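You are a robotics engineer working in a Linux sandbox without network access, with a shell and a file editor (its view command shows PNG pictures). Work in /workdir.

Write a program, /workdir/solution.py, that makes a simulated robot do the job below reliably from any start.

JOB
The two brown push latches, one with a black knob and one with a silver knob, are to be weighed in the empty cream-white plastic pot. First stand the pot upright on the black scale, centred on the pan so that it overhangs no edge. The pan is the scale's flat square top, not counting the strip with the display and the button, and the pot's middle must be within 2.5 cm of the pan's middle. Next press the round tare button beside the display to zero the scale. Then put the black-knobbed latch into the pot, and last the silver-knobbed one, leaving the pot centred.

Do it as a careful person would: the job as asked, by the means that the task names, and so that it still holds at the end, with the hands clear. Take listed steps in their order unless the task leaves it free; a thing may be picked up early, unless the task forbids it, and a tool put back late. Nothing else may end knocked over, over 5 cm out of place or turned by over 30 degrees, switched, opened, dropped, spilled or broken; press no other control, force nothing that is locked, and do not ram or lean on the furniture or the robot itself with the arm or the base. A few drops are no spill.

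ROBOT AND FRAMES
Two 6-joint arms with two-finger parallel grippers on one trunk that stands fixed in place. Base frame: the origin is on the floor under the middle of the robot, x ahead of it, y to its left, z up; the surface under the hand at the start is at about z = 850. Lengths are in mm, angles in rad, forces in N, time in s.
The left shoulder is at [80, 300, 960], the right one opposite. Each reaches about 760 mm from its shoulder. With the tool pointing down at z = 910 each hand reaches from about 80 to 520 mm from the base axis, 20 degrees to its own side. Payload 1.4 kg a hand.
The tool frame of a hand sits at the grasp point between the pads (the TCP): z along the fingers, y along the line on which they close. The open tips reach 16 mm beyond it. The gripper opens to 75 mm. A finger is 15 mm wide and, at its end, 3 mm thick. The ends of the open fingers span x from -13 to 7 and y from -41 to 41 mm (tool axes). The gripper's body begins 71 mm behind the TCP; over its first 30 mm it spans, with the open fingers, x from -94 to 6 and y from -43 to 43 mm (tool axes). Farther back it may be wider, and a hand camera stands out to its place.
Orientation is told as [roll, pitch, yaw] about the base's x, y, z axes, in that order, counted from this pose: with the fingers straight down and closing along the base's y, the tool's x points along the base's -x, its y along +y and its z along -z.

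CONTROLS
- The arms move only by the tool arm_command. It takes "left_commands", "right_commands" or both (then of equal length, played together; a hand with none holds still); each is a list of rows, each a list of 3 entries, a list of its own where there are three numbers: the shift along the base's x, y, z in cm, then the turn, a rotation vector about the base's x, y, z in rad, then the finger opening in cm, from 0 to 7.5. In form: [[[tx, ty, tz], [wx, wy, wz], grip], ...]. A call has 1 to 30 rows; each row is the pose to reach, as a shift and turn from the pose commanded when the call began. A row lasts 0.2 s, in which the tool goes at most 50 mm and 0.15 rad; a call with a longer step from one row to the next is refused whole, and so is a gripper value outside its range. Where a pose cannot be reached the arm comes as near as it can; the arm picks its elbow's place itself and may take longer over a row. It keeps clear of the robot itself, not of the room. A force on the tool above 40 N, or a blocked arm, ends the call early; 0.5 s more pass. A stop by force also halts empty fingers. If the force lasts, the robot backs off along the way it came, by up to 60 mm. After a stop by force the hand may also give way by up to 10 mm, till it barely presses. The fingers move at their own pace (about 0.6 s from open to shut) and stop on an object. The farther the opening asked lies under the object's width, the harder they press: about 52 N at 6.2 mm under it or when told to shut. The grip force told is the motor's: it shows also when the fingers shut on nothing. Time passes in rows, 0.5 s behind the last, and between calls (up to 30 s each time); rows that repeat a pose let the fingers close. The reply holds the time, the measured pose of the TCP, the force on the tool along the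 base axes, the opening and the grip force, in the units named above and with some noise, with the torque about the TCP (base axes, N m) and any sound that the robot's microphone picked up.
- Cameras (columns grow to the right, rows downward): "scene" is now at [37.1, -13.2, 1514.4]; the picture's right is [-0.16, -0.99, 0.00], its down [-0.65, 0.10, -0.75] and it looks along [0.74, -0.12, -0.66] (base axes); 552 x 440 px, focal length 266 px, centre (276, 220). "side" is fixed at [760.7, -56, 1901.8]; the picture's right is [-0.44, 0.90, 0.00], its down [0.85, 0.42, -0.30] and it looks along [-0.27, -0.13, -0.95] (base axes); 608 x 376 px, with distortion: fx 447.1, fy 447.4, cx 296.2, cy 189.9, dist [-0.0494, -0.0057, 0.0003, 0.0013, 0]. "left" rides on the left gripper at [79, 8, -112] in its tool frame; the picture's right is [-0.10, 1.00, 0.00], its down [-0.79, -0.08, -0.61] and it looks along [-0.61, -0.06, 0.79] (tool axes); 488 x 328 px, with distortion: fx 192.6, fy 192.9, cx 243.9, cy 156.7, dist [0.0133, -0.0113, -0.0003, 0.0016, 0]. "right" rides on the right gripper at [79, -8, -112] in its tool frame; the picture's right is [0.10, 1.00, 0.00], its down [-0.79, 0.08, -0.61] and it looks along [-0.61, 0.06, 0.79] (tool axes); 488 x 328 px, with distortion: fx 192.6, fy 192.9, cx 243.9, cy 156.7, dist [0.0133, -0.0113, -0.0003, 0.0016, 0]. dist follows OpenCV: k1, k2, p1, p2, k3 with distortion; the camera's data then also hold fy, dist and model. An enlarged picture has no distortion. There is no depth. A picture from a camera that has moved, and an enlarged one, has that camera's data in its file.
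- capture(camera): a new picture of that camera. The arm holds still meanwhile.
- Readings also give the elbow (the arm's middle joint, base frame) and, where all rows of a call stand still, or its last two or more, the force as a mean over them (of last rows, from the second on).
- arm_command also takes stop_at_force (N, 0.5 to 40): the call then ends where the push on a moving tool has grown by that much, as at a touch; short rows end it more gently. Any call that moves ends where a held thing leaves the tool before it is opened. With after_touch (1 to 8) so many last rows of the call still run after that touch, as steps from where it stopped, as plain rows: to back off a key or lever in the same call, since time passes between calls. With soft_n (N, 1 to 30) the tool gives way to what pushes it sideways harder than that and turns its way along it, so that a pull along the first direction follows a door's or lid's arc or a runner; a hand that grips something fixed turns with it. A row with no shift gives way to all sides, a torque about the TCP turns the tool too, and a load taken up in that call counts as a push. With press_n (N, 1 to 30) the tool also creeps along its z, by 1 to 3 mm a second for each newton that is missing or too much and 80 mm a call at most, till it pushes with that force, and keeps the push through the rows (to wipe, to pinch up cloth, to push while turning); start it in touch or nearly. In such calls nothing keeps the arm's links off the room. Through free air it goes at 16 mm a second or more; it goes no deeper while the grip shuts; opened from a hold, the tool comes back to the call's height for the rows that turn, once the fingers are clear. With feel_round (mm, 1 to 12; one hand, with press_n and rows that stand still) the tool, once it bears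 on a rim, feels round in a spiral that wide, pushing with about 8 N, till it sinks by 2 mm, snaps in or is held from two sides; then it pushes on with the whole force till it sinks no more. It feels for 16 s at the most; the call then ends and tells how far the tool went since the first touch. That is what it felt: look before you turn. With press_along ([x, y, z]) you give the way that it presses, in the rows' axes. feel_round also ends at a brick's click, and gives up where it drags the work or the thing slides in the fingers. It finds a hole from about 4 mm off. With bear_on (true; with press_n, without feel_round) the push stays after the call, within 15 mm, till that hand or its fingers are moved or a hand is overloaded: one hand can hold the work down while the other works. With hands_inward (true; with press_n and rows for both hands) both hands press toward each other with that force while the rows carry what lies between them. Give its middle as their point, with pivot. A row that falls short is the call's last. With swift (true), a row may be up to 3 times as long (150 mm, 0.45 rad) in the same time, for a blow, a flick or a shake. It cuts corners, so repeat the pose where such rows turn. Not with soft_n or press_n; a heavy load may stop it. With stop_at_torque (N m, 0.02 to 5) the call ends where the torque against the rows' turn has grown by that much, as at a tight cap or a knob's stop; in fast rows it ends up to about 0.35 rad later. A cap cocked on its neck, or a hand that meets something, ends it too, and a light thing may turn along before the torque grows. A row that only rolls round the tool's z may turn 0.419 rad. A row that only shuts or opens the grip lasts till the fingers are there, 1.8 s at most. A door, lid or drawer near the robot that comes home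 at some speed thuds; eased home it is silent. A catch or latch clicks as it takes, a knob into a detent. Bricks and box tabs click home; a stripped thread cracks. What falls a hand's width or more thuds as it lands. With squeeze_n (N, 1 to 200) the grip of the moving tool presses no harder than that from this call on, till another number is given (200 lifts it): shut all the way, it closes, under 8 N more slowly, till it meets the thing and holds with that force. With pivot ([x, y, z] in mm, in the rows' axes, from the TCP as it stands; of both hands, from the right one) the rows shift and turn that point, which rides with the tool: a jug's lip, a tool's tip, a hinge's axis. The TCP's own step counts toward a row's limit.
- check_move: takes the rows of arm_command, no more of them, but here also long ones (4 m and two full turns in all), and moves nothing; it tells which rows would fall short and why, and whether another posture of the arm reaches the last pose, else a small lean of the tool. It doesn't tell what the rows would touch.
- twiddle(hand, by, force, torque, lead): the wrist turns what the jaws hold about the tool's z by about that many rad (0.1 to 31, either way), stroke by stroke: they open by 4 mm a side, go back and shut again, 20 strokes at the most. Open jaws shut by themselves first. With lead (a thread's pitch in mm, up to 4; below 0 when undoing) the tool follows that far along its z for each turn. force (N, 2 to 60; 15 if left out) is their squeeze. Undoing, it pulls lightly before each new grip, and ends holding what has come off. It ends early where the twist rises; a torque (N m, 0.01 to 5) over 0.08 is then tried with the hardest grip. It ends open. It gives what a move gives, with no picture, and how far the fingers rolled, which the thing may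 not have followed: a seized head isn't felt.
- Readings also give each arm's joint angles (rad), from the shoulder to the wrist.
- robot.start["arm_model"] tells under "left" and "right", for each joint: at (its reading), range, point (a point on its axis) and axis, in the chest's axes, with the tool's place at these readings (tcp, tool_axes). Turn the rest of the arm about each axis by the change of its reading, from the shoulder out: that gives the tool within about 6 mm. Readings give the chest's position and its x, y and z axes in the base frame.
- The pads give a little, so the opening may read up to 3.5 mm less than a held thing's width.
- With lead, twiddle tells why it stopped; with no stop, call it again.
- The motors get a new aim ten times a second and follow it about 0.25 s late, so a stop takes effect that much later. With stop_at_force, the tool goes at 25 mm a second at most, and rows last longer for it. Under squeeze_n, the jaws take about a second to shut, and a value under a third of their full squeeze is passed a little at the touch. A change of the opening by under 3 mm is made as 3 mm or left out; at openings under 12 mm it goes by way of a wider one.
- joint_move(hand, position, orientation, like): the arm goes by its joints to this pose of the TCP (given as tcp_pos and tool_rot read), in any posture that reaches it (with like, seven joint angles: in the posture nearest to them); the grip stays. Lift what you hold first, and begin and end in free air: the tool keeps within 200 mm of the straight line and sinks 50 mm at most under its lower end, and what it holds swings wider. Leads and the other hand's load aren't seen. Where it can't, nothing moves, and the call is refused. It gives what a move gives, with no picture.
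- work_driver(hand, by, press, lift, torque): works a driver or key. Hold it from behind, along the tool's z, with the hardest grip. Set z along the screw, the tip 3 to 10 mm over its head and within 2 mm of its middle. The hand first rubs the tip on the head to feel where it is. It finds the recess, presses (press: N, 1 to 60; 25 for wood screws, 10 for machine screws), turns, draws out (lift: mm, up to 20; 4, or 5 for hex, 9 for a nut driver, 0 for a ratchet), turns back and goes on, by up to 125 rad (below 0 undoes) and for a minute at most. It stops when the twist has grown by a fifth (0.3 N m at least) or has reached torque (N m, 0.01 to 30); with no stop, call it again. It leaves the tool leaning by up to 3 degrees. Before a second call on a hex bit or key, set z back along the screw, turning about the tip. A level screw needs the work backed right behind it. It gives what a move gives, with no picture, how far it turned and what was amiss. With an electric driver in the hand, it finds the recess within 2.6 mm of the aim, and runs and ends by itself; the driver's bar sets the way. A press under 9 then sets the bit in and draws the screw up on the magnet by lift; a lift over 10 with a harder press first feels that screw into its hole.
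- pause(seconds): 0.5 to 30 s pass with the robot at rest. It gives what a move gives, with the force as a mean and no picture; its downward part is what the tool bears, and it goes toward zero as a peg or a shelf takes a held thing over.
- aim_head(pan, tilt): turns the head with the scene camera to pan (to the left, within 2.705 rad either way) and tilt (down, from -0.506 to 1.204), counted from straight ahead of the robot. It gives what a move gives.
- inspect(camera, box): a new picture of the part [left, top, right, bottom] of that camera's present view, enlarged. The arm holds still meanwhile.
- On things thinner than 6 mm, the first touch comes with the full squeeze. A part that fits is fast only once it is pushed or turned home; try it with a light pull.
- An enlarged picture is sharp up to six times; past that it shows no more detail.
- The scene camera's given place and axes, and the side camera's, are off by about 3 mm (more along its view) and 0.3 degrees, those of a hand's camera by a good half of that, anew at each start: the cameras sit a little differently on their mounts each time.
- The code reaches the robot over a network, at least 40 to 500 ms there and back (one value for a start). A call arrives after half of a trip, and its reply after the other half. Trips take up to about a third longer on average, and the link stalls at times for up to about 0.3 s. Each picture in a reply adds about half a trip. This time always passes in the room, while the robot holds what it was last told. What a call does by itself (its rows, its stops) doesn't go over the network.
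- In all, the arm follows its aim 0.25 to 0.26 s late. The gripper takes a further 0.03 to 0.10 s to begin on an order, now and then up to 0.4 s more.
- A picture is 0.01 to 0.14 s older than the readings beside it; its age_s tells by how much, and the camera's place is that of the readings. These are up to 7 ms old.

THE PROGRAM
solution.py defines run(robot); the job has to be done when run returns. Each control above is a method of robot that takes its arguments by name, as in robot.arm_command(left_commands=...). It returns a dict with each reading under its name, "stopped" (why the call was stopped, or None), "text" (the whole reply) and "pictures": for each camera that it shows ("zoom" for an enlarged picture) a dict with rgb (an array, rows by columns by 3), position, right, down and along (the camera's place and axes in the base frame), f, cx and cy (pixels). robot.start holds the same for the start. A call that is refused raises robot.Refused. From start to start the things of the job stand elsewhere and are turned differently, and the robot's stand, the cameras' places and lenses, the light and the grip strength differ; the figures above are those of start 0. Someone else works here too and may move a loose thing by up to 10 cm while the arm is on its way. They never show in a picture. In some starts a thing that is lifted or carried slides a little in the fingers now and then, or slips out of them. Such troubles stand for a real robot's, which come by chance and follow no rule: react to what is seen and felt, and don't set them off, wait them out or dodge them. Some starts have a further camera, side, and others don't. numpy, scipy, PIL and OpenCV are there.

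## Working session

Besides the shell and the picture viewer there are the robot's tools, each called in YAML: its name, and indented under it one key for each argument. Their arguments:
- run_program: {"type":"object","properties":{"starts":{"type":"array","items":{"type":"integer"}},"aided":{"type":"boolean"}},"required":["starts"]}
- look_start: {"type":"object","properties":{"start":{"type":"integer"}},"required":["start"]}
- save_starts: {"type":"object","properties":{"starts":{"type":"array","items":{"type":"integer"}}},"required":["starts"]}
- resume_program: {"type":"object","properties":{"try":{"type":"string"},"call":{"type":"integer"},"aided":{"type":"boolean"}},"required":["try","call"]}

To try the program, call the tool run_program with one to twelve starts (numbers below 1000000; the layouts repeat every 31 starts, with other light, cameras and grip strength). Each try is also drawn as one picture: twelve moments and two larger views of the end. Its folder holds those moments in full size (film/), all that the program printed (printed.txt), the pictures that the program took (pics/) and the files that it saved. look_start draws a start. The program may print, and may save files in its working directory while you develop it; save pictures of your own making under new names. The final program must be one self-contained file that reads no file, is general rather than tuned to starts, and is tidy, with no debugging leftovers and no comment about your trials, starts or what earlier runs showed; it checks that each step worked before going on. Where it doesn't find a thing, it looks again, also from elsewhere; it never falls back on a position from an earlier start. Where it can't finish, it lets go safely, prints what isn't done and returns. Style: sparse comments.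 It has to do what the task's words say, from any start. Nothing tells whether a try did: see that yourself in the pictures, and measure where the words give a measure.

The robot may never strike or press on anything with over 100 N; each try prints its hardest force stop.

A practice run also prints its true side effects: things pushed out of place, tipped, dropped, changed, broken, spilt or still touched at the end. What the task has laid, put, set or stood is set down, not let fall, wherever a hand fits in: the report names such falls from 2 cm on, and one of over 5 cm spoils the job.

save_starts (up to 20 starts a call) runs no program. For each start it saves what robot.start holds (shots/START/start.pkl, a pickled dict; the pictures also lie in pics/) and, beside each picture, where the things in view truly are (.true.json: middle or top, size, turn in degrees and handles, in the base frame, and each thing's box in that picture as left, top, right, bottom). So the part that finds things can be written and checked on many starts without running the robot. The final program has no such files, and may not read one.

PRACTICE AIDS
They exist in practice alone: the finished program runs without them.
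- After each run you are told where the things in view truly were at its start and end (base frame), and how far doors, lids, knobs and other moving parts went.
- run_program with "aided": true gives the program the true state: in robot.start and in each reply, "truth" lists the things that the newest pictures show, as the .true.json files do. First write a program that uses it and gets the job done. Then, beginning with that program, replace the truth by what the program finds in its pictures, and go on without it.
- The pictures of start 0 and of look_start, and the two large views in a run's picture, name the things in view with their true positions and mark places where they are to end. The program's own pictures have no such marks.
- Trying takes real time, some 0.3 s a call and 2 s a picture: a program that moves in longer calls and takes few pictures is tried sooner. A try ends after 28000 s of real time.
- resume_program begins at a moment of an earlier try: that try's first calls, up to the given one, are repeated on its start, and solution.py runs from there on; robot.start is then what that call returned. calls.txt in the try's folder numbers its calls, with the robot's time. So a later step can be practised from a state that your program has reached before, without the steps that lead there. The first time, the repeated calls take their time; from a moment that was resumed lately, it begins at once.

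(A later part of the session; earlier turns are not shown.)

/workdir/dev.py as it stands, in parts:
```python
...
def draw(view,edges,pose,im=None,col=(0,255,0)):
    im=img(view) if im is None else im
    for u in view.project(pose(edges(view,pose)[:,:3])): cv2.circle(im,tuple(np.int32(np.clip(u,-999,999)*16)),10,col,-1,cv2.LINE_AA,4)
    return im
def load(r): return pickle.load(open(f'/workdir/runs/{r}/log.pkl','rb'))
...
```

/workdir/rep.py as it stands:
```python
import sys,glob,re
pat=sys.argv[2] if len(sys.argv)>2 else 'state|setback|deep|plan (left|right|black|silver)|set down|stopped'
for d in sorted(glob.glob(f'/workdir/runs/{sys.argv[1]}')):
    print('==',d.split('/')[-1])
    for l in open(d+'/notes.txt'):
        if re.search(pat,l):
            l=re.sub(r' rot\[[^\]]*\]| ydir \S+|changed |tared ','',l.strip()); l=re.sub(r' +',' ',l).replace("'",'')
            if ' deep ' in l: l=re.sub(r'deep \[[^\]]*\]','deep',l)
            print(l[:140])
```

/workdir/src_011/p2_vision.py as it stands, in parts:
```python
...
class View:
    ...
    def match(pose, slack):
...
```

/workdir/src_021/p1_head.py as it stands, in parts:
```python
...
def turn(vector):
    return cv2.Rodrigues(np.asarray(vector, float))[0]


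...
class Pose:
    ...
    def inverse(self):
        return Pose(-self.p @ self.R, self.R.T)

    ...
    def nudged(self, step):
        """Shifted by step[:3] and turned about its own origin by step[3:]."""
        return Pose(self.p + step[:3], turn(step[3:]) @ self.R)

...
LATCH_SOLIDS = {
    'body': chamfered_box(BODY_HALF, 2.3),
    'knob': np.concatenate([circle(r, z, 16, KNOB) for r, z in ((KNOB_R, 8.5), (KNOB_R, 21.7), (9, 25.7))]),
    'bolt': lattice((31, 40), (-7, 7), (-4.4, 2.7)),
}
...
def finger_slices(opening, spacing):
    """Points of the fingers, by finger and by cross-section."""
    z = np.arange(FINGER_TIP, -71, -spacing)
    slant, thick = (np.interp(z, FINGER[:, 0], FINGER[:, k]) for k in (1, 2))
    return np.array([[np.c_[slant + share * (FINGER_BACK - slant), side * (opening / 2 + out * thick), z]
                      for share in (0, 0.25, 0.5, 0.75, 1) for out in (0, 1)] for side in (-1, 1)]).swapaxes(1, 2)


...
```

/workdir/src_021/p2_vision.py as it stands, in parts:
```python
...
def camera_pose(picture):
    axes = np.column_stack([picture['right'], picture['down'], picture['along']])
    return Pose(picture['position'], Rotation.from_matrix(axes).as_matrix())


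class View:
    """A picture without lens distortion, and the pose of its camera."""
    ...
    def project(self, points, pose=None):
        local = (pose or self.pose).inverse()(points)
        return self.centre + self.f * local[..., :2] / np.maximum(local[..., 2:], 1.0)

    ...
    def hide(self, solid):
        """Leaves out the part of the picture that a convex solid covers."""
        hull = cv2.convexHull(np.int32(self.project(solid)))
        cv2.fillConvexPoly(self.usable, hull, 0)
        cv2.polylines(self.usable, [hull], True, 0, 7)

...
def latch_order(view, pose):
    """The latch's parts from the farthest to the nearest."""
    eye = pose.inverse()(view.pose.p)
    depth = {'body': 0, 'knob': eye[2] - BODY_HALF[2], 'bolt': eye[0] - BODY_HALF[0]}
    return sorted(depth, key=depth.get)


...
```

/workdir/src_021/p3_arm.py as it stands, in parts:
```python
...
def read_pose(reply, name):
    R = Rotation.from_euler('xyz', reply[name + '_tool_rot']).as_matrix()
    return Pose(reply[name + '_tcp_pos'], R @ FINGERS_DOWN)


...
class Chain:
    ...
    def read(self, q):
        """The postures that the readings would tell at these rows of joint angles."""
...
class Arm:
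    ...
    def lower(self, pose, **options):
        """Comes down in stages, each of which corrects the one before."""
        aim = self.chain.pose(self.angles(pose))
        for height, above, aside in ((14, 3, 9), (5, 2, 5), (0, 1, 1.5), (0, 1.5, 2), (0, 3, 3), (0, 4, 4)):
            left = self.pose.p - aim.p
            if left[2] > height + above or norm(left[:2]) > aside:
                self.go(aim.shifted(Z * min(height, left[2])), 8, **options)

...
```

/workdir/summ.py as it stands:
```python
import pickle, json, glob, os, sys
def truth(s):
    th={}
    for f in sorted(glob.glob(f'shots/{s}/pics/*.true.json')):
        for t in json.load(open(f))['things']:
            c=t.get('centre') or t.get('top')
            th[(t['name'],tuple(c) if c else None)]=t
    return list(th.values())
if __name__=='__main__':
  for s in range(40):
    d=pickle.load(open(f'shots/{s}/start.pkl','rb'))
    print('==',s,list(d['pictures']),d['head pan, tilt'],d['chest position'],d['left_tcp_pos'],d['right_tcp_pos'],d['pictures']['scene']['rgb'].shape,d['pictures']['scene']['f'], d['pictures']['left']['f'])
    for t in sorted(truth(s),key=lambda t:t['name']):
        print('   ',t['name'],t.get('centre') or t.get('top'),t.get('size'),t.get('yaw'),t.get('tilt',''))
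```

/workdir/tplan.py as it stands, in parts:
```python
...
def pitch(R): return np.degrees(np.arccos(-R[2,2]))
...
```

```bash
cd /workdir && awk '$1>=132 && $1<=172' runs/021_start184/notes.txt | cut -c1-200; python rep.py '021_start1[78][57]'
```

```text
132 fix [ 677.9 -279.8  935. ] pitch 43 head 15 ydir 105/0 [ 0.2  0.2 -0.1] [ 0.1  0.2 -0.1] sd [0.4 0.7 0.4]
132 watch latch [ 665.  -282.3  857.7] rot[ 0. -0. 15.] 0.88 [ 0.28  0.83  0.24  0.   -0.    0.  ]
   133 t222 r n4 d[ -1.4   0.8 -28.3] g55 -> [678.5, -280.1, 887.4] op 54.9 gf 0 F[9. 1. 1.] 
134 fix [ 675.6 -280.9  889.2] pitch 41 head 15 ydir 105/0 [-0.1  0.6 -1.8] [0.2 0.2 0.1] sd [0.3 0.5 0.3]
134 watch latch [ 665.  -282.8  858.1] rot[ 0. -0. 15.] 0.86 [ 0.01 -0.48  0.38 -0.   -0.   -0.  ]
   135 t224 r n2 d[ 2.7  2.9 -4. ] g55 -> [682.0, -279.0, 886.8] op 54.9 gf 0 F[ 8. -0.  1.] 
   136 t226 r n5 d[ -2.5   2.  -25.3] g55 -> [682.1, -277.9, 876.0] op 54.9 gf 0 F[-5.  0. -1.] 
   137 t227 r n2 d[-0.6 -3.6 -5.8] g55 -> [681.6, -279.2, 871.8] op 54.9 gf 0 F[2. 0. 2.] 
138 fix [ 677.7 -279.2  870.7] pitch 42 head 15 ydir 105/0 [ 0.9 -1.2  2.2] [ 0.  -0.3  0. ] sd [0.3 0.5 0.2]
138 watch latch [ 664.9 -282.3  857.9] rot[ 0. -0. 15.] 0.91 [-0.08  0.45 -0.26  0.   -0.    0.  ]
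   139 t229 r n2 d[-0.6  1.2 -3.2] g55 -> [681.0, -278.5, 868.0] op 54.9 gf 0 F[-2. -1.  1.] 
139 at grip [-0.1 -0.6 -0.2]
   140 t231 r n3 d[0. 0. 0.] g0 -> [680.7, -278.5, 865.8] op 33.2 gf 39 F[-4.  0.  2.] 
   141 t233 r n5 d[ 3.  -0.2 43.6] g0 -> [680.8, -279.6, 893.0] op 33.2 gf 38 F[-6.  0. -2.] 
142 fix [ 678.1 -279.9  894.2] pitch 42 head 15 ydir 105/-0 [-0.6 -1.  -0.5] [-0.1  0.2 -0.1] sd [0.3 0.6 0.3]
142 held latch [ 664.9 -284.5  883.3] rot[-3.  5. 12.] 1.00 [ 0.35 -0.83  0.25  0.06  0.09  0.02]
142 plan cost 7.87
142 release plan [  7.1   0.7 103.9] pitch 80 head 6 ydir 96/0
   143 t237 r n7 d[-2.5 -0.  79.1] g0 -> [679.6, -279.2, 972.5] op 33.2 gf 38 F[-7.  0. -4.] 
   144 t243 r n29 d[ 17.8 302.2  44.7] g0 -> [697.4, 22.0, 1029.3] op 32.9 gf 33 F[-5. -4. -0.] 
   145 t245 r n3 d[-8.5 21.8  6.1] g0 -> [688.3, 44.1, 1034.5] op 32.9 gf 33 F[-6. -5. -2.] 
146 fix [ 683.2   44.4 1036.1] pitch 79 head 6 ydir 96/-1 none
146 fix [ 683.2   44.4 1036.1] pitch 79 head 6 ydir 96/-1 none
146 fix [ 683.2   44.4 1036.1] pitch 79 head 6 ydir 96/-1 none
146 held latch [ 676.    39.1 1031.4] rot[ -0. -17.   2.] 0.82 [-10.85  -3.66  -5.47   0.     0.26   0.01]
146 unseen pot 
   147 t247 r n4 d[  2.8   4.1 -21.3] g0 -> [694.6, 48.9, 1022.5] op 32.9 gf 33 F[5. 3. 2.] 
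   148 t248 r n4 d[ -4.1  -1.5 -19.3] g0 -> [694.1, 49.1, 1021.3] op 32.9 gf 33 F[4. 3. 2.] 
   149 t250 r n4 d[ -2.7   1.4 -19.9] g0 -> [694.6, 50.4, 1020.0] op 32.9 gf 33 F[1. 0. 3.] 
   150 t252 r n4 d[ -4.6  -1.9 -22.8] g0 -> [694.0, 50.5, 1019.2] op 32.9 gf 33 F[-2. -2.  4.] 
   151 t254 r n4 d[ -3.7  -1.7 -19.9] g0 -> [695.3, 49.5, 1025.2] op 32.9 gf 33 F[2. 2. 0.] stops so far: 1 | stopped in row 4 (right hand): the arm was blocked; the commanded pose is now the measured
151 setback the right arm was stopped: stopped in row 4 (right hand): the arm was blocked; the commanded pose is now the measured one
   152 t255 r n3 d[0. 0. 0.] g0 -> [694.6, 49.3, 1023.4] op 32.9 gf 33 F[ 1. -0. -0.] stops so far: 1
   153 t258 r n8 d[-0.5 -5.9 77.9] g0 -> [692.8, 46.6, 1076.7] op 32.9 gf 33 F[-0.  0. -2.] stops so far: 1
   154 t261 r n11 d[  -5.1 -108.4  -70.8] g0 -> [688.3, -62.5, 1012.4] op 32.9 gf 33 F[9. 4. 1.] stops so far: 1
   155 t264 r n11 d[  -1.5 -106.8  -71.2] g0 -> [684.3, -169.2, 955.6] op 32.9 gf 32 F[-12.  -2.  -2.] stops so far: 1
   156 t267 r n11 d[  -4.3 -108.8  -68.9] g0 -> [696.5, -271.2, 922.2] op 32.9 gf 33 F[-5.  1.  4.] stops so far: 1
   157 t270 r n8 d[-18.6  -8.5 -46.7] g0 -> [701.1, -274.1, 919.4] op 32.9 gf 33 F[-7.  1.  8.] stops so far: 1
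   158 t272 r n8 d[-18.7  -3.6 -46.5] g0 -> [714.6, -274.4, 922.3] op 32.9 gf 33 F[-5.  1.  1.] stops so far: 2 | stopped in row 8 (right hand): the arm was blocked; the commanded pose is now the meas
   159 t274 r n3 d[0. 0. 0.] g53 -> [713.6, -274.4, 920.5] op 52.8 gf 0 F[3. 0. 1.] stops so far: 2
   160 t277 r n10 d[ -1.1   0.1 102.8] g53 -> [708.6, -274.9, 1021.6] op 52.8 gf 0 F[ 7. -1.  2.] stops so far: 2
   161 t283 r n27 d[-507.2 -276.3   28.5] g53 -> [204.8, -555.7, 1047.0] op 52.8 gf 0 F[ 2. -2.  1.] stops so far: 2
167 scale [668.5  42.7 850. ] rot[ 0.  0. -0.] 0.80
168 pot [670.   58.3 868. ] rot[-0.  0. -0.] 0.99
169 display arr 0.16
170 latch [ 743.5 -281.7  873. ] pitch 29 head 163 ydir -111/2 0.45 0.83
171 latch [562.4  51.6 875.5] rot[  0.   0. -75.] 0.05 1.24
172 latch [ 717.8 -271.6  881. ] rot[ 12. -89.  12.] 0.75 0.89
172 state 22.69 [-16.4  15.6] changed False tared True ['silver']
172 plan cost 1.41
172 pot plan left [646.   16.7 964.5] pitch 65 head -22 ydir 68/-0
== 021_start177
20 state inf [ -6.3 322.5] None False [black, silver]
20 pot plan left [509.2 399.7 945.1] pitch 35 head 15
45 set down [ 1.8 -0.2 -1. ]
58 state 2.32 [ 1.1 -2.1] True False [black, silver]
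58 tare plan right [425.9 -24.6 887.4] pitch 30 head 37
84 state 2.33 [ 1.1 -2.1] True True [black, silver]
84 latch plan black right [ 350.2 -179.8 869. ] pitch 5 head 157 risk 0.99 54.80 32.80
114 deep [ 1.1 -0.4 1.7] lowest 33.04 tilt 52.90 mid 60.98
126 state 14.70 [14.2 3.8] True True [silver]
126 pot plan left [509.7 6.7 963.1] pitch 35 head -46
142 set down [ 1.2 -0.6 -0.4]
154 state 2.05 [ 2. -0.3] False True [silver]
154 latch plan silver right [ 483.7 -247.1 869.8] pitch 15 head -11 risk 1.34 54.80 32.80
178 deep [-0.7 1. -2.1] lowest 35.93 tilt 99.66 mid 75.99
189 state 29.35 [-8.9 28. ] True True []
189 pot plan left [492.2 25. 963.1] pitch 35 head -36
208 set down [1.5 0.4 0.7]
220 state 1.06 [1. 0.3] False True []
== 021_start185
19 state inf [-132. 298.6] None False [black, silver]
19 pot plan left [543.4 311.1 946.9] pitch 75 head 4
47 set down [ 3.2 -2.1 7.7]
63 state 5.13 [-2.4 -4.5] None False [black, silver]
63 tare plan right [578.1 -91.8 887. ] pitch 35 head 22
96 state 43.49 [-40.3 16.5] True True [black, silver]
96 pot plan right [660.5 -63.6 964.5] pitch 65 head 26
115 set down [0.1 0.6 1.4]
129 state 1.88 [ 0.5 -1.8] False False [black, silver]
129 tare plan right [578.2 -91.8 887. ] pitch 35 head 22
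156 state 1.88 [ 0.5 -1.8] False True [black, silver]
156 latch plan black right [ 484.1 -164.6 869. ] pitch 5 head -95 risk 0.99 54.80 32.80
188 deep [ 0.1 -0.5 -3.9] lowest 26.97 tilt 70.34 mid 66.13
201 state 5.12 [ 3. -4.2] True True [silver]
201 latch plan silver right [ 674.2 -320.5 869.1] pitch 42 head 13 risk 1.77 54.80 32.80
232 deep [ 1.6 -0. 6.2] lowest 67.60 tilt 17.12 mid 83.25
244 state 16.78 [-13. -10.6] True True []
244 pot plan right [685.3 -91.4 964.5] pitch 65 head 23
262 set down [2.7 0.6 0.8]
273 state 2.73 [ 2.7 -0.1] False True []
```

```bash
cd /workdir && python - <<'E'
from dev import *
np.set_printoptions(precision=2)
for r,h,ks in (('021_start184','right',list(range(143,160))),('021_start182','left',list(range(99,111)))):
    st,L=load(r); print(r, np.array(st['arm_model'][h]['range']).T)
    for k in ks:
        n,kw,o=L[k-1]
        if n=='arm_command': print(k,o[h+'_tcp_pos'],o[h+'_tool_rot'],o[h+'_joint angles'],o[h+'_wrist_force'],o[h+'_ft_torque'],np.array(kw[h+'_commands'][-1][1]))
st,L=load('021_start184'); print(L[149][2]['text']); print(L[150][2]['text'][:400])
E
ls runs/021_start184 | grep -E "d14|d17"; ls runs/021_start179 | grep -E "d(230|278|284|286|311|317|345)"; cat mont.py
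```

```text
021_start184 [[-2.58 -1.54  0.    0.03 -1.54  0.03 -2.06]
 [ 3.02  2.06  0.    3.05  1.54  3.11  2.06]]
143 [679.6, -279.2, 972.5] [-0.045, -0.78, 0.333] [0.0, 1.019, 0.0, 0.483, 0.876, 1.382, -0.239] [-6.6, 0.4, -3.9] [-0.06, -0.12, 0.01] [ 0.01 -0.06 -0.01]
144 [697.4, 22.0, 1029.3] [-0.333, -1.328, 0.464] [0.564, 1.108, 0.0, 0.501, 0.215, 1.998, 0.026] [-5.1, -3.5, -0.5] [-0.02, 0.05, 0.06] [ 0.08 -0.54 -0.12]
145 [688.3, 44.1, 1034.5] [-0.283, -1.367, 0.416] [0.604, 1.112, 0.0, 0.503, 0.175, 2.039, 0.042] [-5.7, -4.9, -1.6] [-0.02, 0.03, 0.04] [ 0.03 -0.04 -0.01]
147 [694.6, 48.9, 1022.5] [-0.154, -1.427, 0.279] [0.606, 1.108, 0.0, 0.613, 0.01, 2.047, 0.051] [4.7, 2.6, 2.0] [-0.06, 0.06, 0.01] [ 0.02 -0.01 -0.01]
148 [694.1, 49.1, 1021.3] [-0.145, -1.428, 0.265] [0.607, 1.108, 0.0, 0.614, 0.01, 2.053, 0.054] [4.5, 2.9, 2.5] [-0.02, -0.05, 0.05] [-0.03  0.05  0.  ]
149 [694.6, 50.4, 1020.0] [-0.139, -1.442, 0.265] [0.607, 1.1, 0.0, 0.649, -0.035, 2.049, 0.049] [0.7, 0.4, 3.0] [0.07, -0.15, -0.02] [-0.03  0.03  0.02]
150 [694.0, 50.5, 1019.2] [-0.135, -1.438, 0.26] [0.607, 1.101, 0.0, 0.646, -0.028, 2.049, 0.051] [-1.6, -1.8, 3.7] [0.04, -0.26, -0.03] [-0.03  0.06  0.  ]
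151 [695.3, 49.5, 1025.2] [-0.091, -1.438, 0.213] [0.606, 1.112, 0.0, 0.602, 0.007, 2.051, 0.058] [1.5, 1.8, 0.0] [0.06, -0.12, -0.02] [-0.03  0.05  0.  ]
152 [694.6, 49.3, 1023.4] [-0.112, -1.429, 0.234] [0.606, 1.112, 0.0, 0.602, 0.016, 2.051, 0.058] [0.9, -0.1, -0.3] [0.06, -0.08, -0.05] [0. 0. 0.]
153 [692.8, 46.6, 1076.7] [-0.127, -1.48, 0.281] [0.599, 1.089, 0.0, 0.482, 0.099, 2.016, 0.031] [-0.5, 0.1, -2.2] [0.02, 0.02, -0.03] [ 0.04 -0.1   0.03]
154 [688.3, -62.5, 1012.4] [-0.061, -1.229, 0.26] [0.408, 0.808, 0.0, 1.035, 0.077, 1.772, 0.051] [9.3, 4.2, 1.1] [0.03, 0.02, -0.08] [-0.07  0.26  0.05]
155 [684.3, -169.2, 955.6] [-0.042, -0.986, 0.293] [0.201, 0.803, 0.0, 1.08, 0.271, 1.536, -0.051] [-11.8, -1.8, -2.1] [0.05, -0.1, -0.11] [-0.07  0.25  0.05]
156 [696.5, -271.2, 922.2] [-0.058, -0.836, 0.368] [0.007, 0.983, 0.0, 0.789, 0.553, 1.361, -0.244] [-4.7, 0.7, 3.5] [0.06, 0.0, -0.04] [-0.07  0.25  0.05]
157 [701.1, -274.1, 919.4] [-0.061, -0.837, 0.366] [0.003, 1.011, 0.0, 0.747, 0.564, 1.363, -0.244] [-7.3, 1.1, 7.7] [0.07, 0.02, 0.01] [-0.02  0.12 -0.02]
158 [714.6, -274.4, 922.3] [-0.104, -0.893, 0.398] [0.003, 1.025, 0.0, 0.747, 0.49, 1.368, -0.248] [-4.6, 0.8, 1.1] [0.03, -0.01, 0.01] [-0.01  0.1  -0.01]
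159 [713.6, -274.4, 920.5] [-0.103, -0.888, 0.398] [0.005, 1.023, 0.0, 0.754, 0.49, 1.37, -0.25] [3.1, 0.4, 0.9] [0.03, -0.11, 0.03] [0. 0. 0.]
021_start182 [[-2.58 -1.54  0.    0.03 -1.54  0.03 -2.06]
 [ 3.02  2.06  0.    3.05  1.54  3.11  2.06]]
99 [421.6, -4.8, 968.3] [-0.026, -0.218, -0.621] [0.689, 0.906, 0.0, 0.543, 1.475, 1.56, 0.066] [-3.0, 2.0, -1.0] [-0.02, 0.04, -0.02] [0.02 0.01 0.01]
100 [595.4, 118.7, 1034.5] [-0.061, -0.723, -0.272] [0.314, 0.784, 0.0, 0.634, 1.0, 1.538, 0.031] [4.7, -1.1, 0.7] [-0.01, 0.06, 0.04] [-0.27 -0.48  0.31]
102 [595.4, 118.8, 1034.6] [-0.061, -0.723, -0.272] [0.314, 0.784, 0.0, 0.634, 1.0, 1.538, 0.031] [5.3, -2.1, 0.4] [-0.01, 0.08, 0.04] [0. 0. 0.]
103 [542.2, 76.4, 1007.5] [-0.019, -0.574, -0.409] [0.429, 0.742, 0.0, 0.752, 1.073, 1.562, 0.017] [12.0, -5.2, 4.4] [0.03, 0.06, -0.05] [ 0.09  0.16 -0.11]
104 [481.4, 31.6, 972.1] [-0.019, -0.382, -0.517] [0.564, 0.787, 0.0, 0.763, 1.21, 1.569, 0.044] [5.3, -2.5, 2.5] [0.06, 0.04, 0.01] [ 0.09  0.18 -0.1 ]
105 [426.8, -11.1, 943.5] [-0.037, -0.22, -0.63] [0.689, 0.901, 0.0, 0.658, 1.361, 1.548, 0.059] [1.7, -0.1, 0.3] [0.02, -0.01, -0.04] [ 0.07  0.15 -0.12]
106 [427.8, -11.0, 918.2] [-0.034, -0.251, -0.623] [0.691, 0.819, 0.0, 0.908, 1.162, 1.555, 0.065] [3.5, -2.6, 7.0] [0.1, 0.11, -0.03] [ 0.   -0.02  0.01]
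107 [435.4, -18.7, 912.5] [-0.038, -0.29, -0.621] [0.691, 0.822, 0.0, 0.929, 1.1, 1.552, 0.068] [-5.0, 6.3, 11.5] [0.02, 0.22, 0.02] [ 0.03  0.05 -0.  ]
108 [436.7, -21.2, 868.4] [-0.035, -0.254, -0.628] [0.695, 0.887, 0.0, 0.981, 1.016, 1.553, 0.065] [1.2, -0.7, 9.9] [-0.06, -0.05, 0.0] [ 0.05  0.05 -0.01]
109 [427.0, -10.9, 869.0] [-0.035, -0.23, -0.625] [0.691, 0.845, 0.0, 1.056, 1.009, 1.552, 0.063] [5.2, -5.0, 8.4] [-0.12, -0.23, 0.0] [0.02 0.02 0.01]
110 [421.9, -9.2, 866.4] [-0.036, -0.21, -0.627] [0.693, 0.846, 0.0, 1.063, 1.023, 1.546, 0.065] [0.8, -0.9, -0.1] [-0.01, -0.07, 0.01] [0. 0. 0.]
t: 251.8
left_tcp_pos: [196.1, 562.1, 1064.3]
left_tool_rot: [-0.012, -0.45, 0.996]
left_wrist_force: [-0.3, 0.9, -0.3]
left_ft_torque: [0.03, 0.0, 0.01]
left_opening: 29.7
left_grasp_force: 0.0
left_joint angles: [-1.112, -0.11, 0.0, 1.609, 1.196, 1.508, -0.103]
left_elbow: [56.1, 292.0, 1222.0]
right_tcp_pos: [694.0, 50.5, 1019.2]
right_tool_rot: [-0.135, -1.438, 0.26]
right_wrist_force: [-1.6, -1.8, 3.7]
right_ft_torque: [0.04, -0.26, -0.03]
right_opening: 32.9
right_grasp_force: 32.9
right_joint angles: [0.607, 1.101, 0.0, 0.646, -0.028, 2.049, 0.051]
right_elbow: [269.8, -154.3, 1080.0]
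right joints allow a turn about the tool's z of: [1.92, -2.094]
chest position: [-0.1, 0.2, 959.9]
chest axes: [[1.0, 0.0, 0.0001], [0.0, 1.0, 0.0], [-0.0001, 0.0, 1.0]]
head pan, tilt: [-0.101, 0.902]
t: 253.9
left_tcp_pos: [196.1, 562.2, 1064.2]
left_tool_rot: [-0.012, -0.45, 0.996]
left_wrist_force: [0.2, -0.1, -0.7]
left_ft_torque: [-0.02, -0.01, 0.0]
left_opening: 29.7
left_grasp_force: 0.0
left_joint angles: [-1.112, -0.11, 0.0, 1.609, 1.196, 1.51, -0.103]
left_elbow: [56.1, 292.0, 1222.0]
right_tcp_pos: [695.3, 49.5, 1025.2]
right_tool_rot: [-0.091, -1.438, 0.213]
right_wrist_force: [1.5,
d142_held_latch.jpg
d146_held_latch.jpg
d170_latch.jpg
d171_latch.jpg
d172_latch.jpg
d176_watch_pot.jpg
d178_watch_pot.jpg
d230_latch.jpg
d278_latch.jpg
d284_watch_latch.jpg
d286_watch_latch.jpg
d311_latch.jpg
d317_watch_latch.jpg
d345_latch.jpg
import sys, cv2, numpy as np
def mont(files, out, cols, scale=1.0, labels=None):
    ims=[cv2.imread(f) if isinstance(f,str) else f for f in files]
    h=max(i.shape[0] for i in ims); w=max(i.shape[1] for i in ims)
    rows=(len(ims)+cols-1)//cols
    M=np.zeros((rows*h,cols*w,3),np.uint8)
    for k,i in enumerate(ims):
        i=i.copy()
        if labels: cv2.putText(i,str(labels[k]),(3,16),0,0.55,(0,255,255),2)
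        M[k//cols*h:k//cols*h+i.shape[0],k%cols*w:k%cols*w+i.shape[1]]=i
    if scale!=1: M=cv2.resize(M,None,fx=scale,fy=scale,interpolation=cv2.INTER_AREA if scale<1 else cv2.INTER_CUBIC)
    cv2.imwrite(out,M)
if __name__=='__main__':
    mont(sys.argv[4:],sys.argv[1],int(sys.argv[2]),float(sys.argv[3]),[f.split('/')[-1] for f in sys.argv[4:]])
```

```bash
cd /workdir && python mont.py v/a.png 3 0.85 runs/021_start184/d142_held_latch.jpg runs/021_start184/d146_held_latch.jpg runs/021_start184/d172_latch.jpg runs/021_start182/d098_held_latch.jpg runs/021_start182/d101_held_latch.jpg runs/021_start179/d230_latch.jpg runs/021_start179/d278_latch.jpg runs/021_start179/d284_watch_latch.jpg runs/021_start179/d345_latch.jpg
```

```text
(no output)
```

View /workdir/v/a.png

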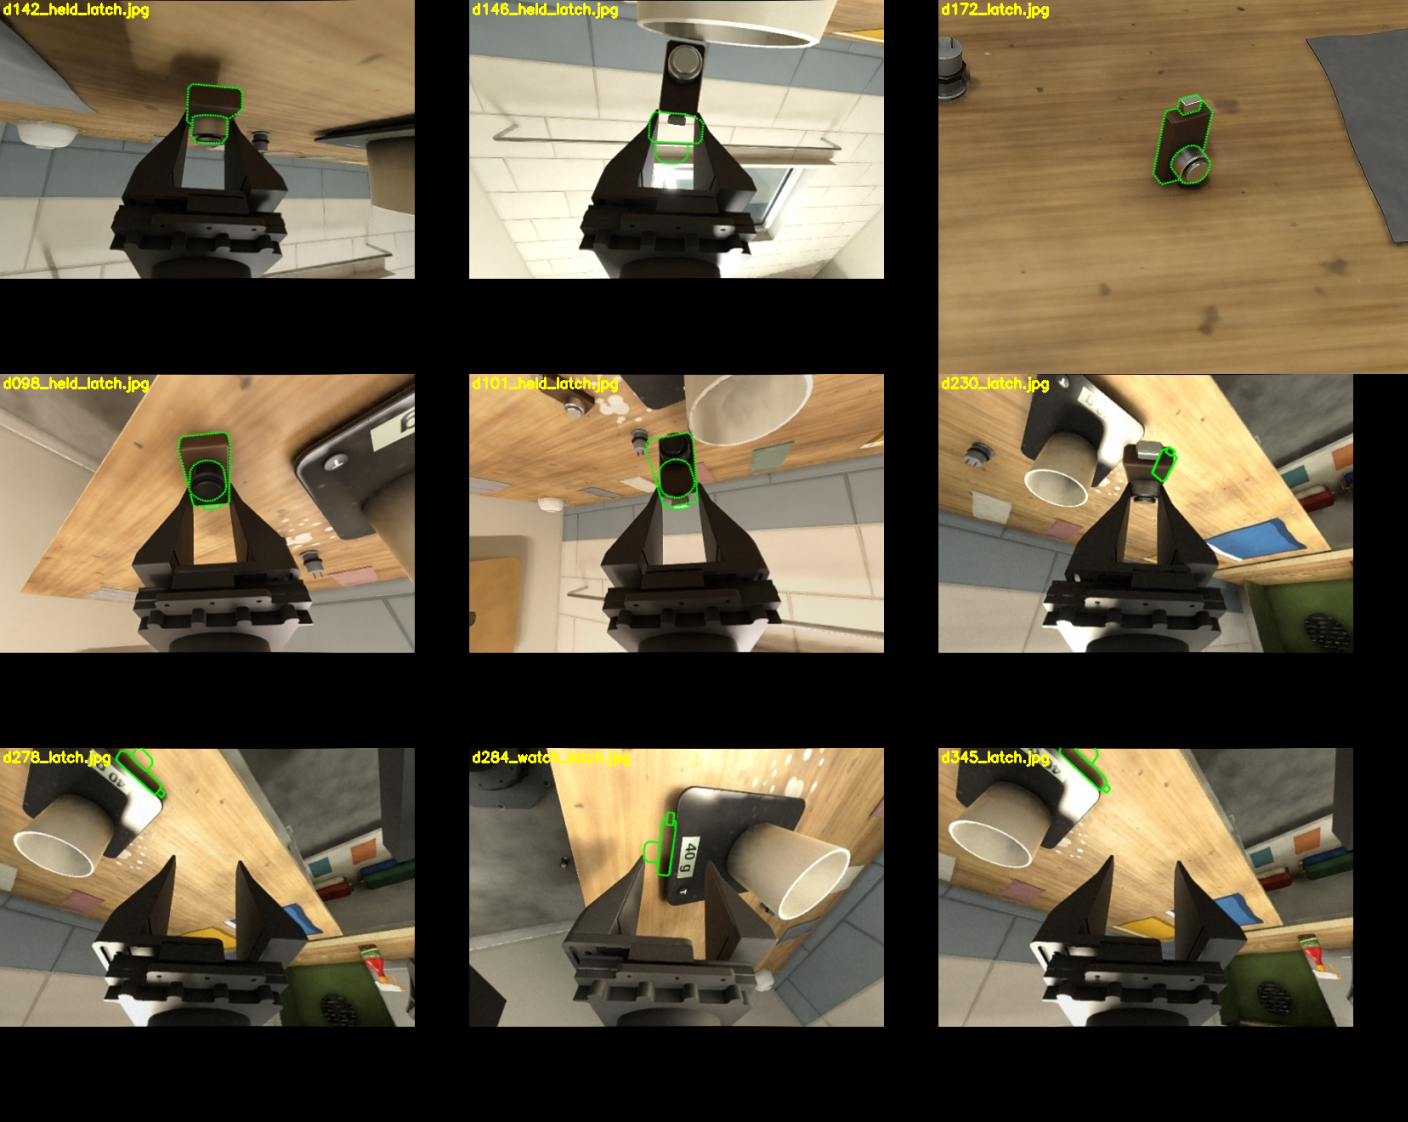

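```bash
cd /workdir
cat theld2.py; grep -h "left the tool" runs/0*/notes.txt | grep -o "g[0-9]* -> .* gf [0-9]*" | sed 's/->.*\] op/op/' | sort | uniq -c | sort -rn | head -20
python - <<'E'
import glob,re,numpy as np
M=[]
for d in sorted(glob.glob('/workdir/runs/01[789]_*')+glob.glob('/workdir/runs/02*')):
    last={}; N=open(d+'/notes.txt').read().split('\n')
    for i,l in enumerate(N):
        m=re.match(r'\s+(\d+) t\d+ (\w) n(\d+) d\[([^\]]*)\] g(\d+) -> \[([^\]]*)\] op (\S+)',l)
        if not m: continue
        h=m.group(2); dd=np.array(m.group(4).split(),float); p=np.array(m.group(6).split(','),float)
        if h in last and dd[2]<-3 and np.hypot(*dd[:2])<30 and not(' press ' in N[i+1]):
            M.append(((p-last[h])[2]-dd[2],dd[2],d[-12:],m.group(1),m.group(5),m.group(7),N[i+1][:30].strip()))
        last[h]=p
M.sort(reverse=True); print(len(M),np.percentile([m[0] for m in M],[1,10,50,90,99]).round(1))
for m in M[:28]: print('%.1f'%m[0],*m[1:])
E
```

```text
from dev import *
import re
C=pickle.load(open('/tmp/held.pkl','rb')); tiles=[]; kind=sys.argv[1]; t0=time.time(); n=0
for r,cs in C.items():
    last=-99; line=r[4:].replace('start','')
    for k,vd,op,tool,l in cs:
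        if 'held '+kind not in l: continue
        v=View.__new__(View); v.__dict__=dict(vd); v.pose=Pose(*vd['pose']); tool=Pose(*tool); shape=LATCH if kind=='latch' else POT
        m=re.search(r'\[([^\]]*)\] rot\[([^\]]*)\] ([\d.]+) \[([^\]]*)\]',l)
        if not m: last=-99; continue
        p,rv,met0,step=[np.array(x.split(),float) for x in m.groups()]
        if k-last>12:
            held=(tool.inverse()@Pose(p,turn(np.radians(rv)))).nudged(-step); line+=' |'
        last=k
        found,met=find_hold(v,shape,held,op); s=held.step_to(found); n+=1
        line+=' (%.2f>%.2f'%(met0[0],met)+(' %.0f,%.0f,%.0f r%.2f)'%(*s[:3],norm(s[3:])) if norm(s[:3])>2.5 or norm(s[3:])>.08 else ')')
        if met<0.75 or met0[0]<0.6 or norm(s[:3])>9:
            im=draw(v,shape.edges,found); h,w=im.shape[:2]
            c=cv2.resize(im[int(h*.08):int(h*.62),int(w*.3):int(w*.72)] if kind=='latch' else im[:int(h*.7),int(w*.15):int(w*.85)],(225,195),interpolation=cv2.INTER_AREA)
            cv2.putText(c,r[4:].replace('start','')+' %d %.2f'%(k,met),(2,14),0,0.5,(0,255,255),1); tiles.append(c)
        if met>.5: held=found
    print(line.replace('0.','.'))
print((time.time()-t0)/n,'s each',len(tiles))
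tiles=tiles[:32]; tiles+=[0*tiles[0]]*(-len(tiles)%8)
cv2.imwrite('v/a.png',np.vstack([np.hstack(tiles[k:k+8]) for k in range(0,len(tiles),8)]))
      4 g0 op 0.0 gf 0
      2 g0 op 0.0 gf 44
      1 g0 op 4.5 gf 0
      1 g0 op 24.9 gf 33
      1 g0 op 24.8 gf 31
      1 g0 op 2.7 gf 0
      1 g0 op 0.0 gf 43
      1 g0 op 0.0 gf 38
      1 g0 op 0.0 gf 35
      1 g0 op 0.0 gf 3
      1 g0 op 0.0 gf 22
      1 g0 op 0.0 gf 17
2151 [-16.   -3.3   0.8  12.5  20.5]
49.4 -46.5 021_start184 158 0 32.9 159 t274 r n3 d[0. 0. 0.] g
43.9 -46.7 021_start184 157 0 32.9 158 t272 r n8 d[-18.7  -3.6
33.1 -38.8 021_start182 107 0 33.0 108 t162 l n6 d[ -9.7   7.9
26.0 -49.1 /017_start89 128 0 33.2 129 t187 r n6 d[ 11.6   8.6
25.9 -28.2 018_start154 46 0 6.1 47 t84 l n2 d[ 0.3  0.  -0.
25.9 -19.9 021_start184 151 0 32.9 151 setback the right arm was
24.6 -29.2 019_start146 110 0 33.3 111 t169 r n4 d[ -0.8  -6.3
23.5 -25.1 021_start185 43 0 6.0 44 t59 l n3 d[ -3.7   0.2 -
23.2 -6.3 020_start142 111 43 43.2 112 t162 r n29 d[-421.3 -60
22.5 -19.5 018_start131 186 54 54.3 187 t296 r n5 d[ -5.8  -0.7
22.5 -24.6 /017_start86 182 0 32.8 183 t286 r n3 d[ -5.2  -3.
22.0 -22.8 021_start184 150 0 32.9 151 t254 r n4 d[ -3.7  -1.7
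22.0 -23.5 020_start162 134 54 54.1 135 t179 r n3 d[ -1.    3.4
21.8 -24.2 017_start123 149 0 32.9 150 t230 r n4 d[ -4.1   3.3
21.6 -12.3 /017_start91 153 0 32.9 154 t255 r n2 d[ 1.   0.2 -
21.5 -22.2 021_start183 43 0 4.8 44 t65 r n2 d[-2.4 -0.  -1.
20.9 -12.5 018_start144 146 54 54.5 147 t215 r n3 d[ -2.5   1.5
20.7 -12.3 021_start184 107 0 33.2 108 t180 r n3 d[ -0.8   0.9
20.6 -11.7 021_start185 183 0 33.2 184 t259 r n7 d[  9.4   3.8
20.6 -25.7 021_start181 133 47 47.3 134 t239 r n2 d[ 0.3 -1.1 -
20.5 -21.2 017_start113 168 54 54.2 169 t300 r n2 d[-0.6  0.
20.5 -31.6 020_start150 150 54 54.1 151 t234 r n2 d[ 0.   3.2 -
20.4 -23.8 /017_start88 147 54 53.8 148 t247 r n2 d[-0.4 -5.2 -
20.0 -19.9 017_start113 170 54 54.2 171 t303 r n2 d[-0.9 -2.1 -
19.8 -11.6 019_start136 33 45 45.0 34 t52 r n4 d[-3.6  1.9 15.
19.7 -19.8 017_start123 135 54 54.1 136 t207 r n3 d[ -1.4  -0.9
19.6 -28.4 018_start154 158 0 33.1 159 t296 r n3 d[ -1.1   2.4
19.5 -52.4 017_start123 111 0 33.2 112 t171 r n5 d[  6.2   9.
```

```bash
cd /workdir && cat > mkheld.py <<'E'
from dev import *
import re,os
def parse(r):
    st,L=load(r); N=open(f'runs/{r}/notes.txt').read().split('\n'); out=[]
    for i,l in enumerate(N):
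        m=re.match(r'(\d+) held latch \[([^\]]*)\] (rot\[([^\]]*)\]|pitch.*?) ([\d.]+) \[([^\]]*)\]',l)
        if not m or not m.group(4): continue
        k=int(m.group(1)); fx=[x for x in N[:i] if x.startswith('%d fix'%k)][-1]
        f=re.match(r'\d+ fix \[([^\]]*)\] pitch (\S+) head (\S+) ydir (\S+)/(\S+) (.*)',fx)
        if not f: continue
        p=np.array(f.group(1).split(),float); pi,he,yd,ye=np.radians([float(f.group(j)) for j in (2,3,4,5)])
        z=np.array([np.sin(pi)*np.cos(he),np.sin(pi)*np.sin(he),-np.cos(pi)]); y=np.array([np.cos(ye)*np.cos(yd),np.cos(ye)*np.sin(yd),np.sin(ye)])
        tool=Pose(p,Rotation.from_matrix(np.column_stack([np.cross(y,z),y,z])).as_matrix())
        g=re.findall(r'\[([^\]]*)\]',f.group(6))
        if g: tool=tool.nudged(np.r_[np.array(g[0].split(),float),np.radians(np.array(g[1].split(),float))])
        found=tool.inverse()@Pose(np.array(m.group(2).split(),float),turn(np.radians(np.array(m.group(4).split(),float))))
        step=np.array(m.group(6).split(),float); held=Pose(found.p-step[:3],turn(-step[3:])@found.R)
        n,kw,o=L[k-1]; h=kw['camera']; op=[o2[h+'_opening'] for n2,k2,o2 in L[:k] if n2=='arm_command'][-1]
        mount=read_pose(st,h).inverse()@camera_pose(st['pictures'][h])
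        out.append((r,k,dict(o['pictures'][h]),(mount.p,mount.R),op,(held.p,held.R),tool.R.T@-Z,float(m.group(5)),step))
    return out
C=[c for d in sorted(glob.glob('runs/01[26789]_*')+glob.glob('runs/02*')) for c in parse(os.path.basename(d))]
pickle.dump(C,open('/tmp/held2.pkl','wb')); print(len(C))
E
python mkheld.py
cat > theld3.py <<'E'
from dev import *
C=pickle.load(open('/tmp/held2.pkl','rb'))
def view_of(c):
    v=View(c[2],Pose(*c[3]))
    for finger in finger_slices(c[4],9):
        for piece in zip(finger,finger[1:]): v.hide(np.concatenate(piece))
    return v
def tile(v,pose,txt):
    im=draw(v,latch_edges,pose); h,w=im.shape[:2]
    c=cv2.resize(im[int(h*.03):int(h*.62),int(w*.3):int(w*.72)],(180,170),interpolation=cv2.INTER_AREA)
    cv2.putText(c,txt,(2,164),0,0.42,(0,255,255),1); return c
def sheet(tiles,n=8):
    tiles=tiles[:40]; tiles+=[0*tiles[0]]*(-len(tiles)%n)
    cv2.imwrite('v/a.png',np.vstack([np.hstack(tiles[k:k+n]) for k in range(0,len(tiles),n)]))
E
cat > t14.py <<'E'
from theld3 import *
R=[]
for c in C:
    v=view_of(c); found=Pose(*c[5]).nudged(c[8])
    lab=np.zeros(v.usable.shape,np.uint8)
    for name in latch_order(v,found):
        cv2.fillConvexPoly(lab,cv2.convexHull(np.int32(v.project(found(LATCH_SOLIDS[name])).round())),1+list(LATCH_SOLIDS).index(name))
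    body=(lab==1)&(v.usable>.5); g=v.rgb.mean(-1)
    R.append((np.median(g[body]) if body.any() else np.nan,np.percentile(g[body],85) if body.any() else np.nan,np.median(g),np.percentile(g,80),body.sum(),c[7],c[0],c[1]))
A=np.array([r[:6] for r in R]); np.set_printoptions(precision=2)
print(np.nanpercentile(np.c_[A,A[:,0]/A[:,3],A[:,1]/A[:,3]],[0,2,10,50,90,98,100],axis=0))
o=np.argsort(-np.nan_to_num(A[:,1]/A[:,3],nan=9))[:16].tolist()+np.argsort(A[:,5])[:24].tolist()
sheet([tile(view_of(C[i]),Pose(*C[i][5]).nudged(C[i][8]),'%s:%d %.2f %.2f'%(C[i][0][9:],C[i][1],A[i,5],A[i,1]/A[i,3])) for i in o])
E
python t14.py
```

```text
427
[[  16.33   30.33   72.67  133.33  817.      0.62    0.09    0.14]
 [  24.92   35.67  106.72  140.68  999.56    0.74    0.13    0.17]
 [  31.2    45.23  117.87  160.4  1338.      0.79    0.15    0.23]
 [  49.     77.    147.67  196.67 2372.      0.87    0.25    0.4 ]
 [  78.47  113.6   174.47  237.93 2800.8     0.97    0.4     0.56]
 [ 103.77  142.37  187.59  251.16 2889.48    1.      0.54    0.75]
 [ 245.33  250.33  199.33  259.33 2988.      1.      1.03    1.05]]
```

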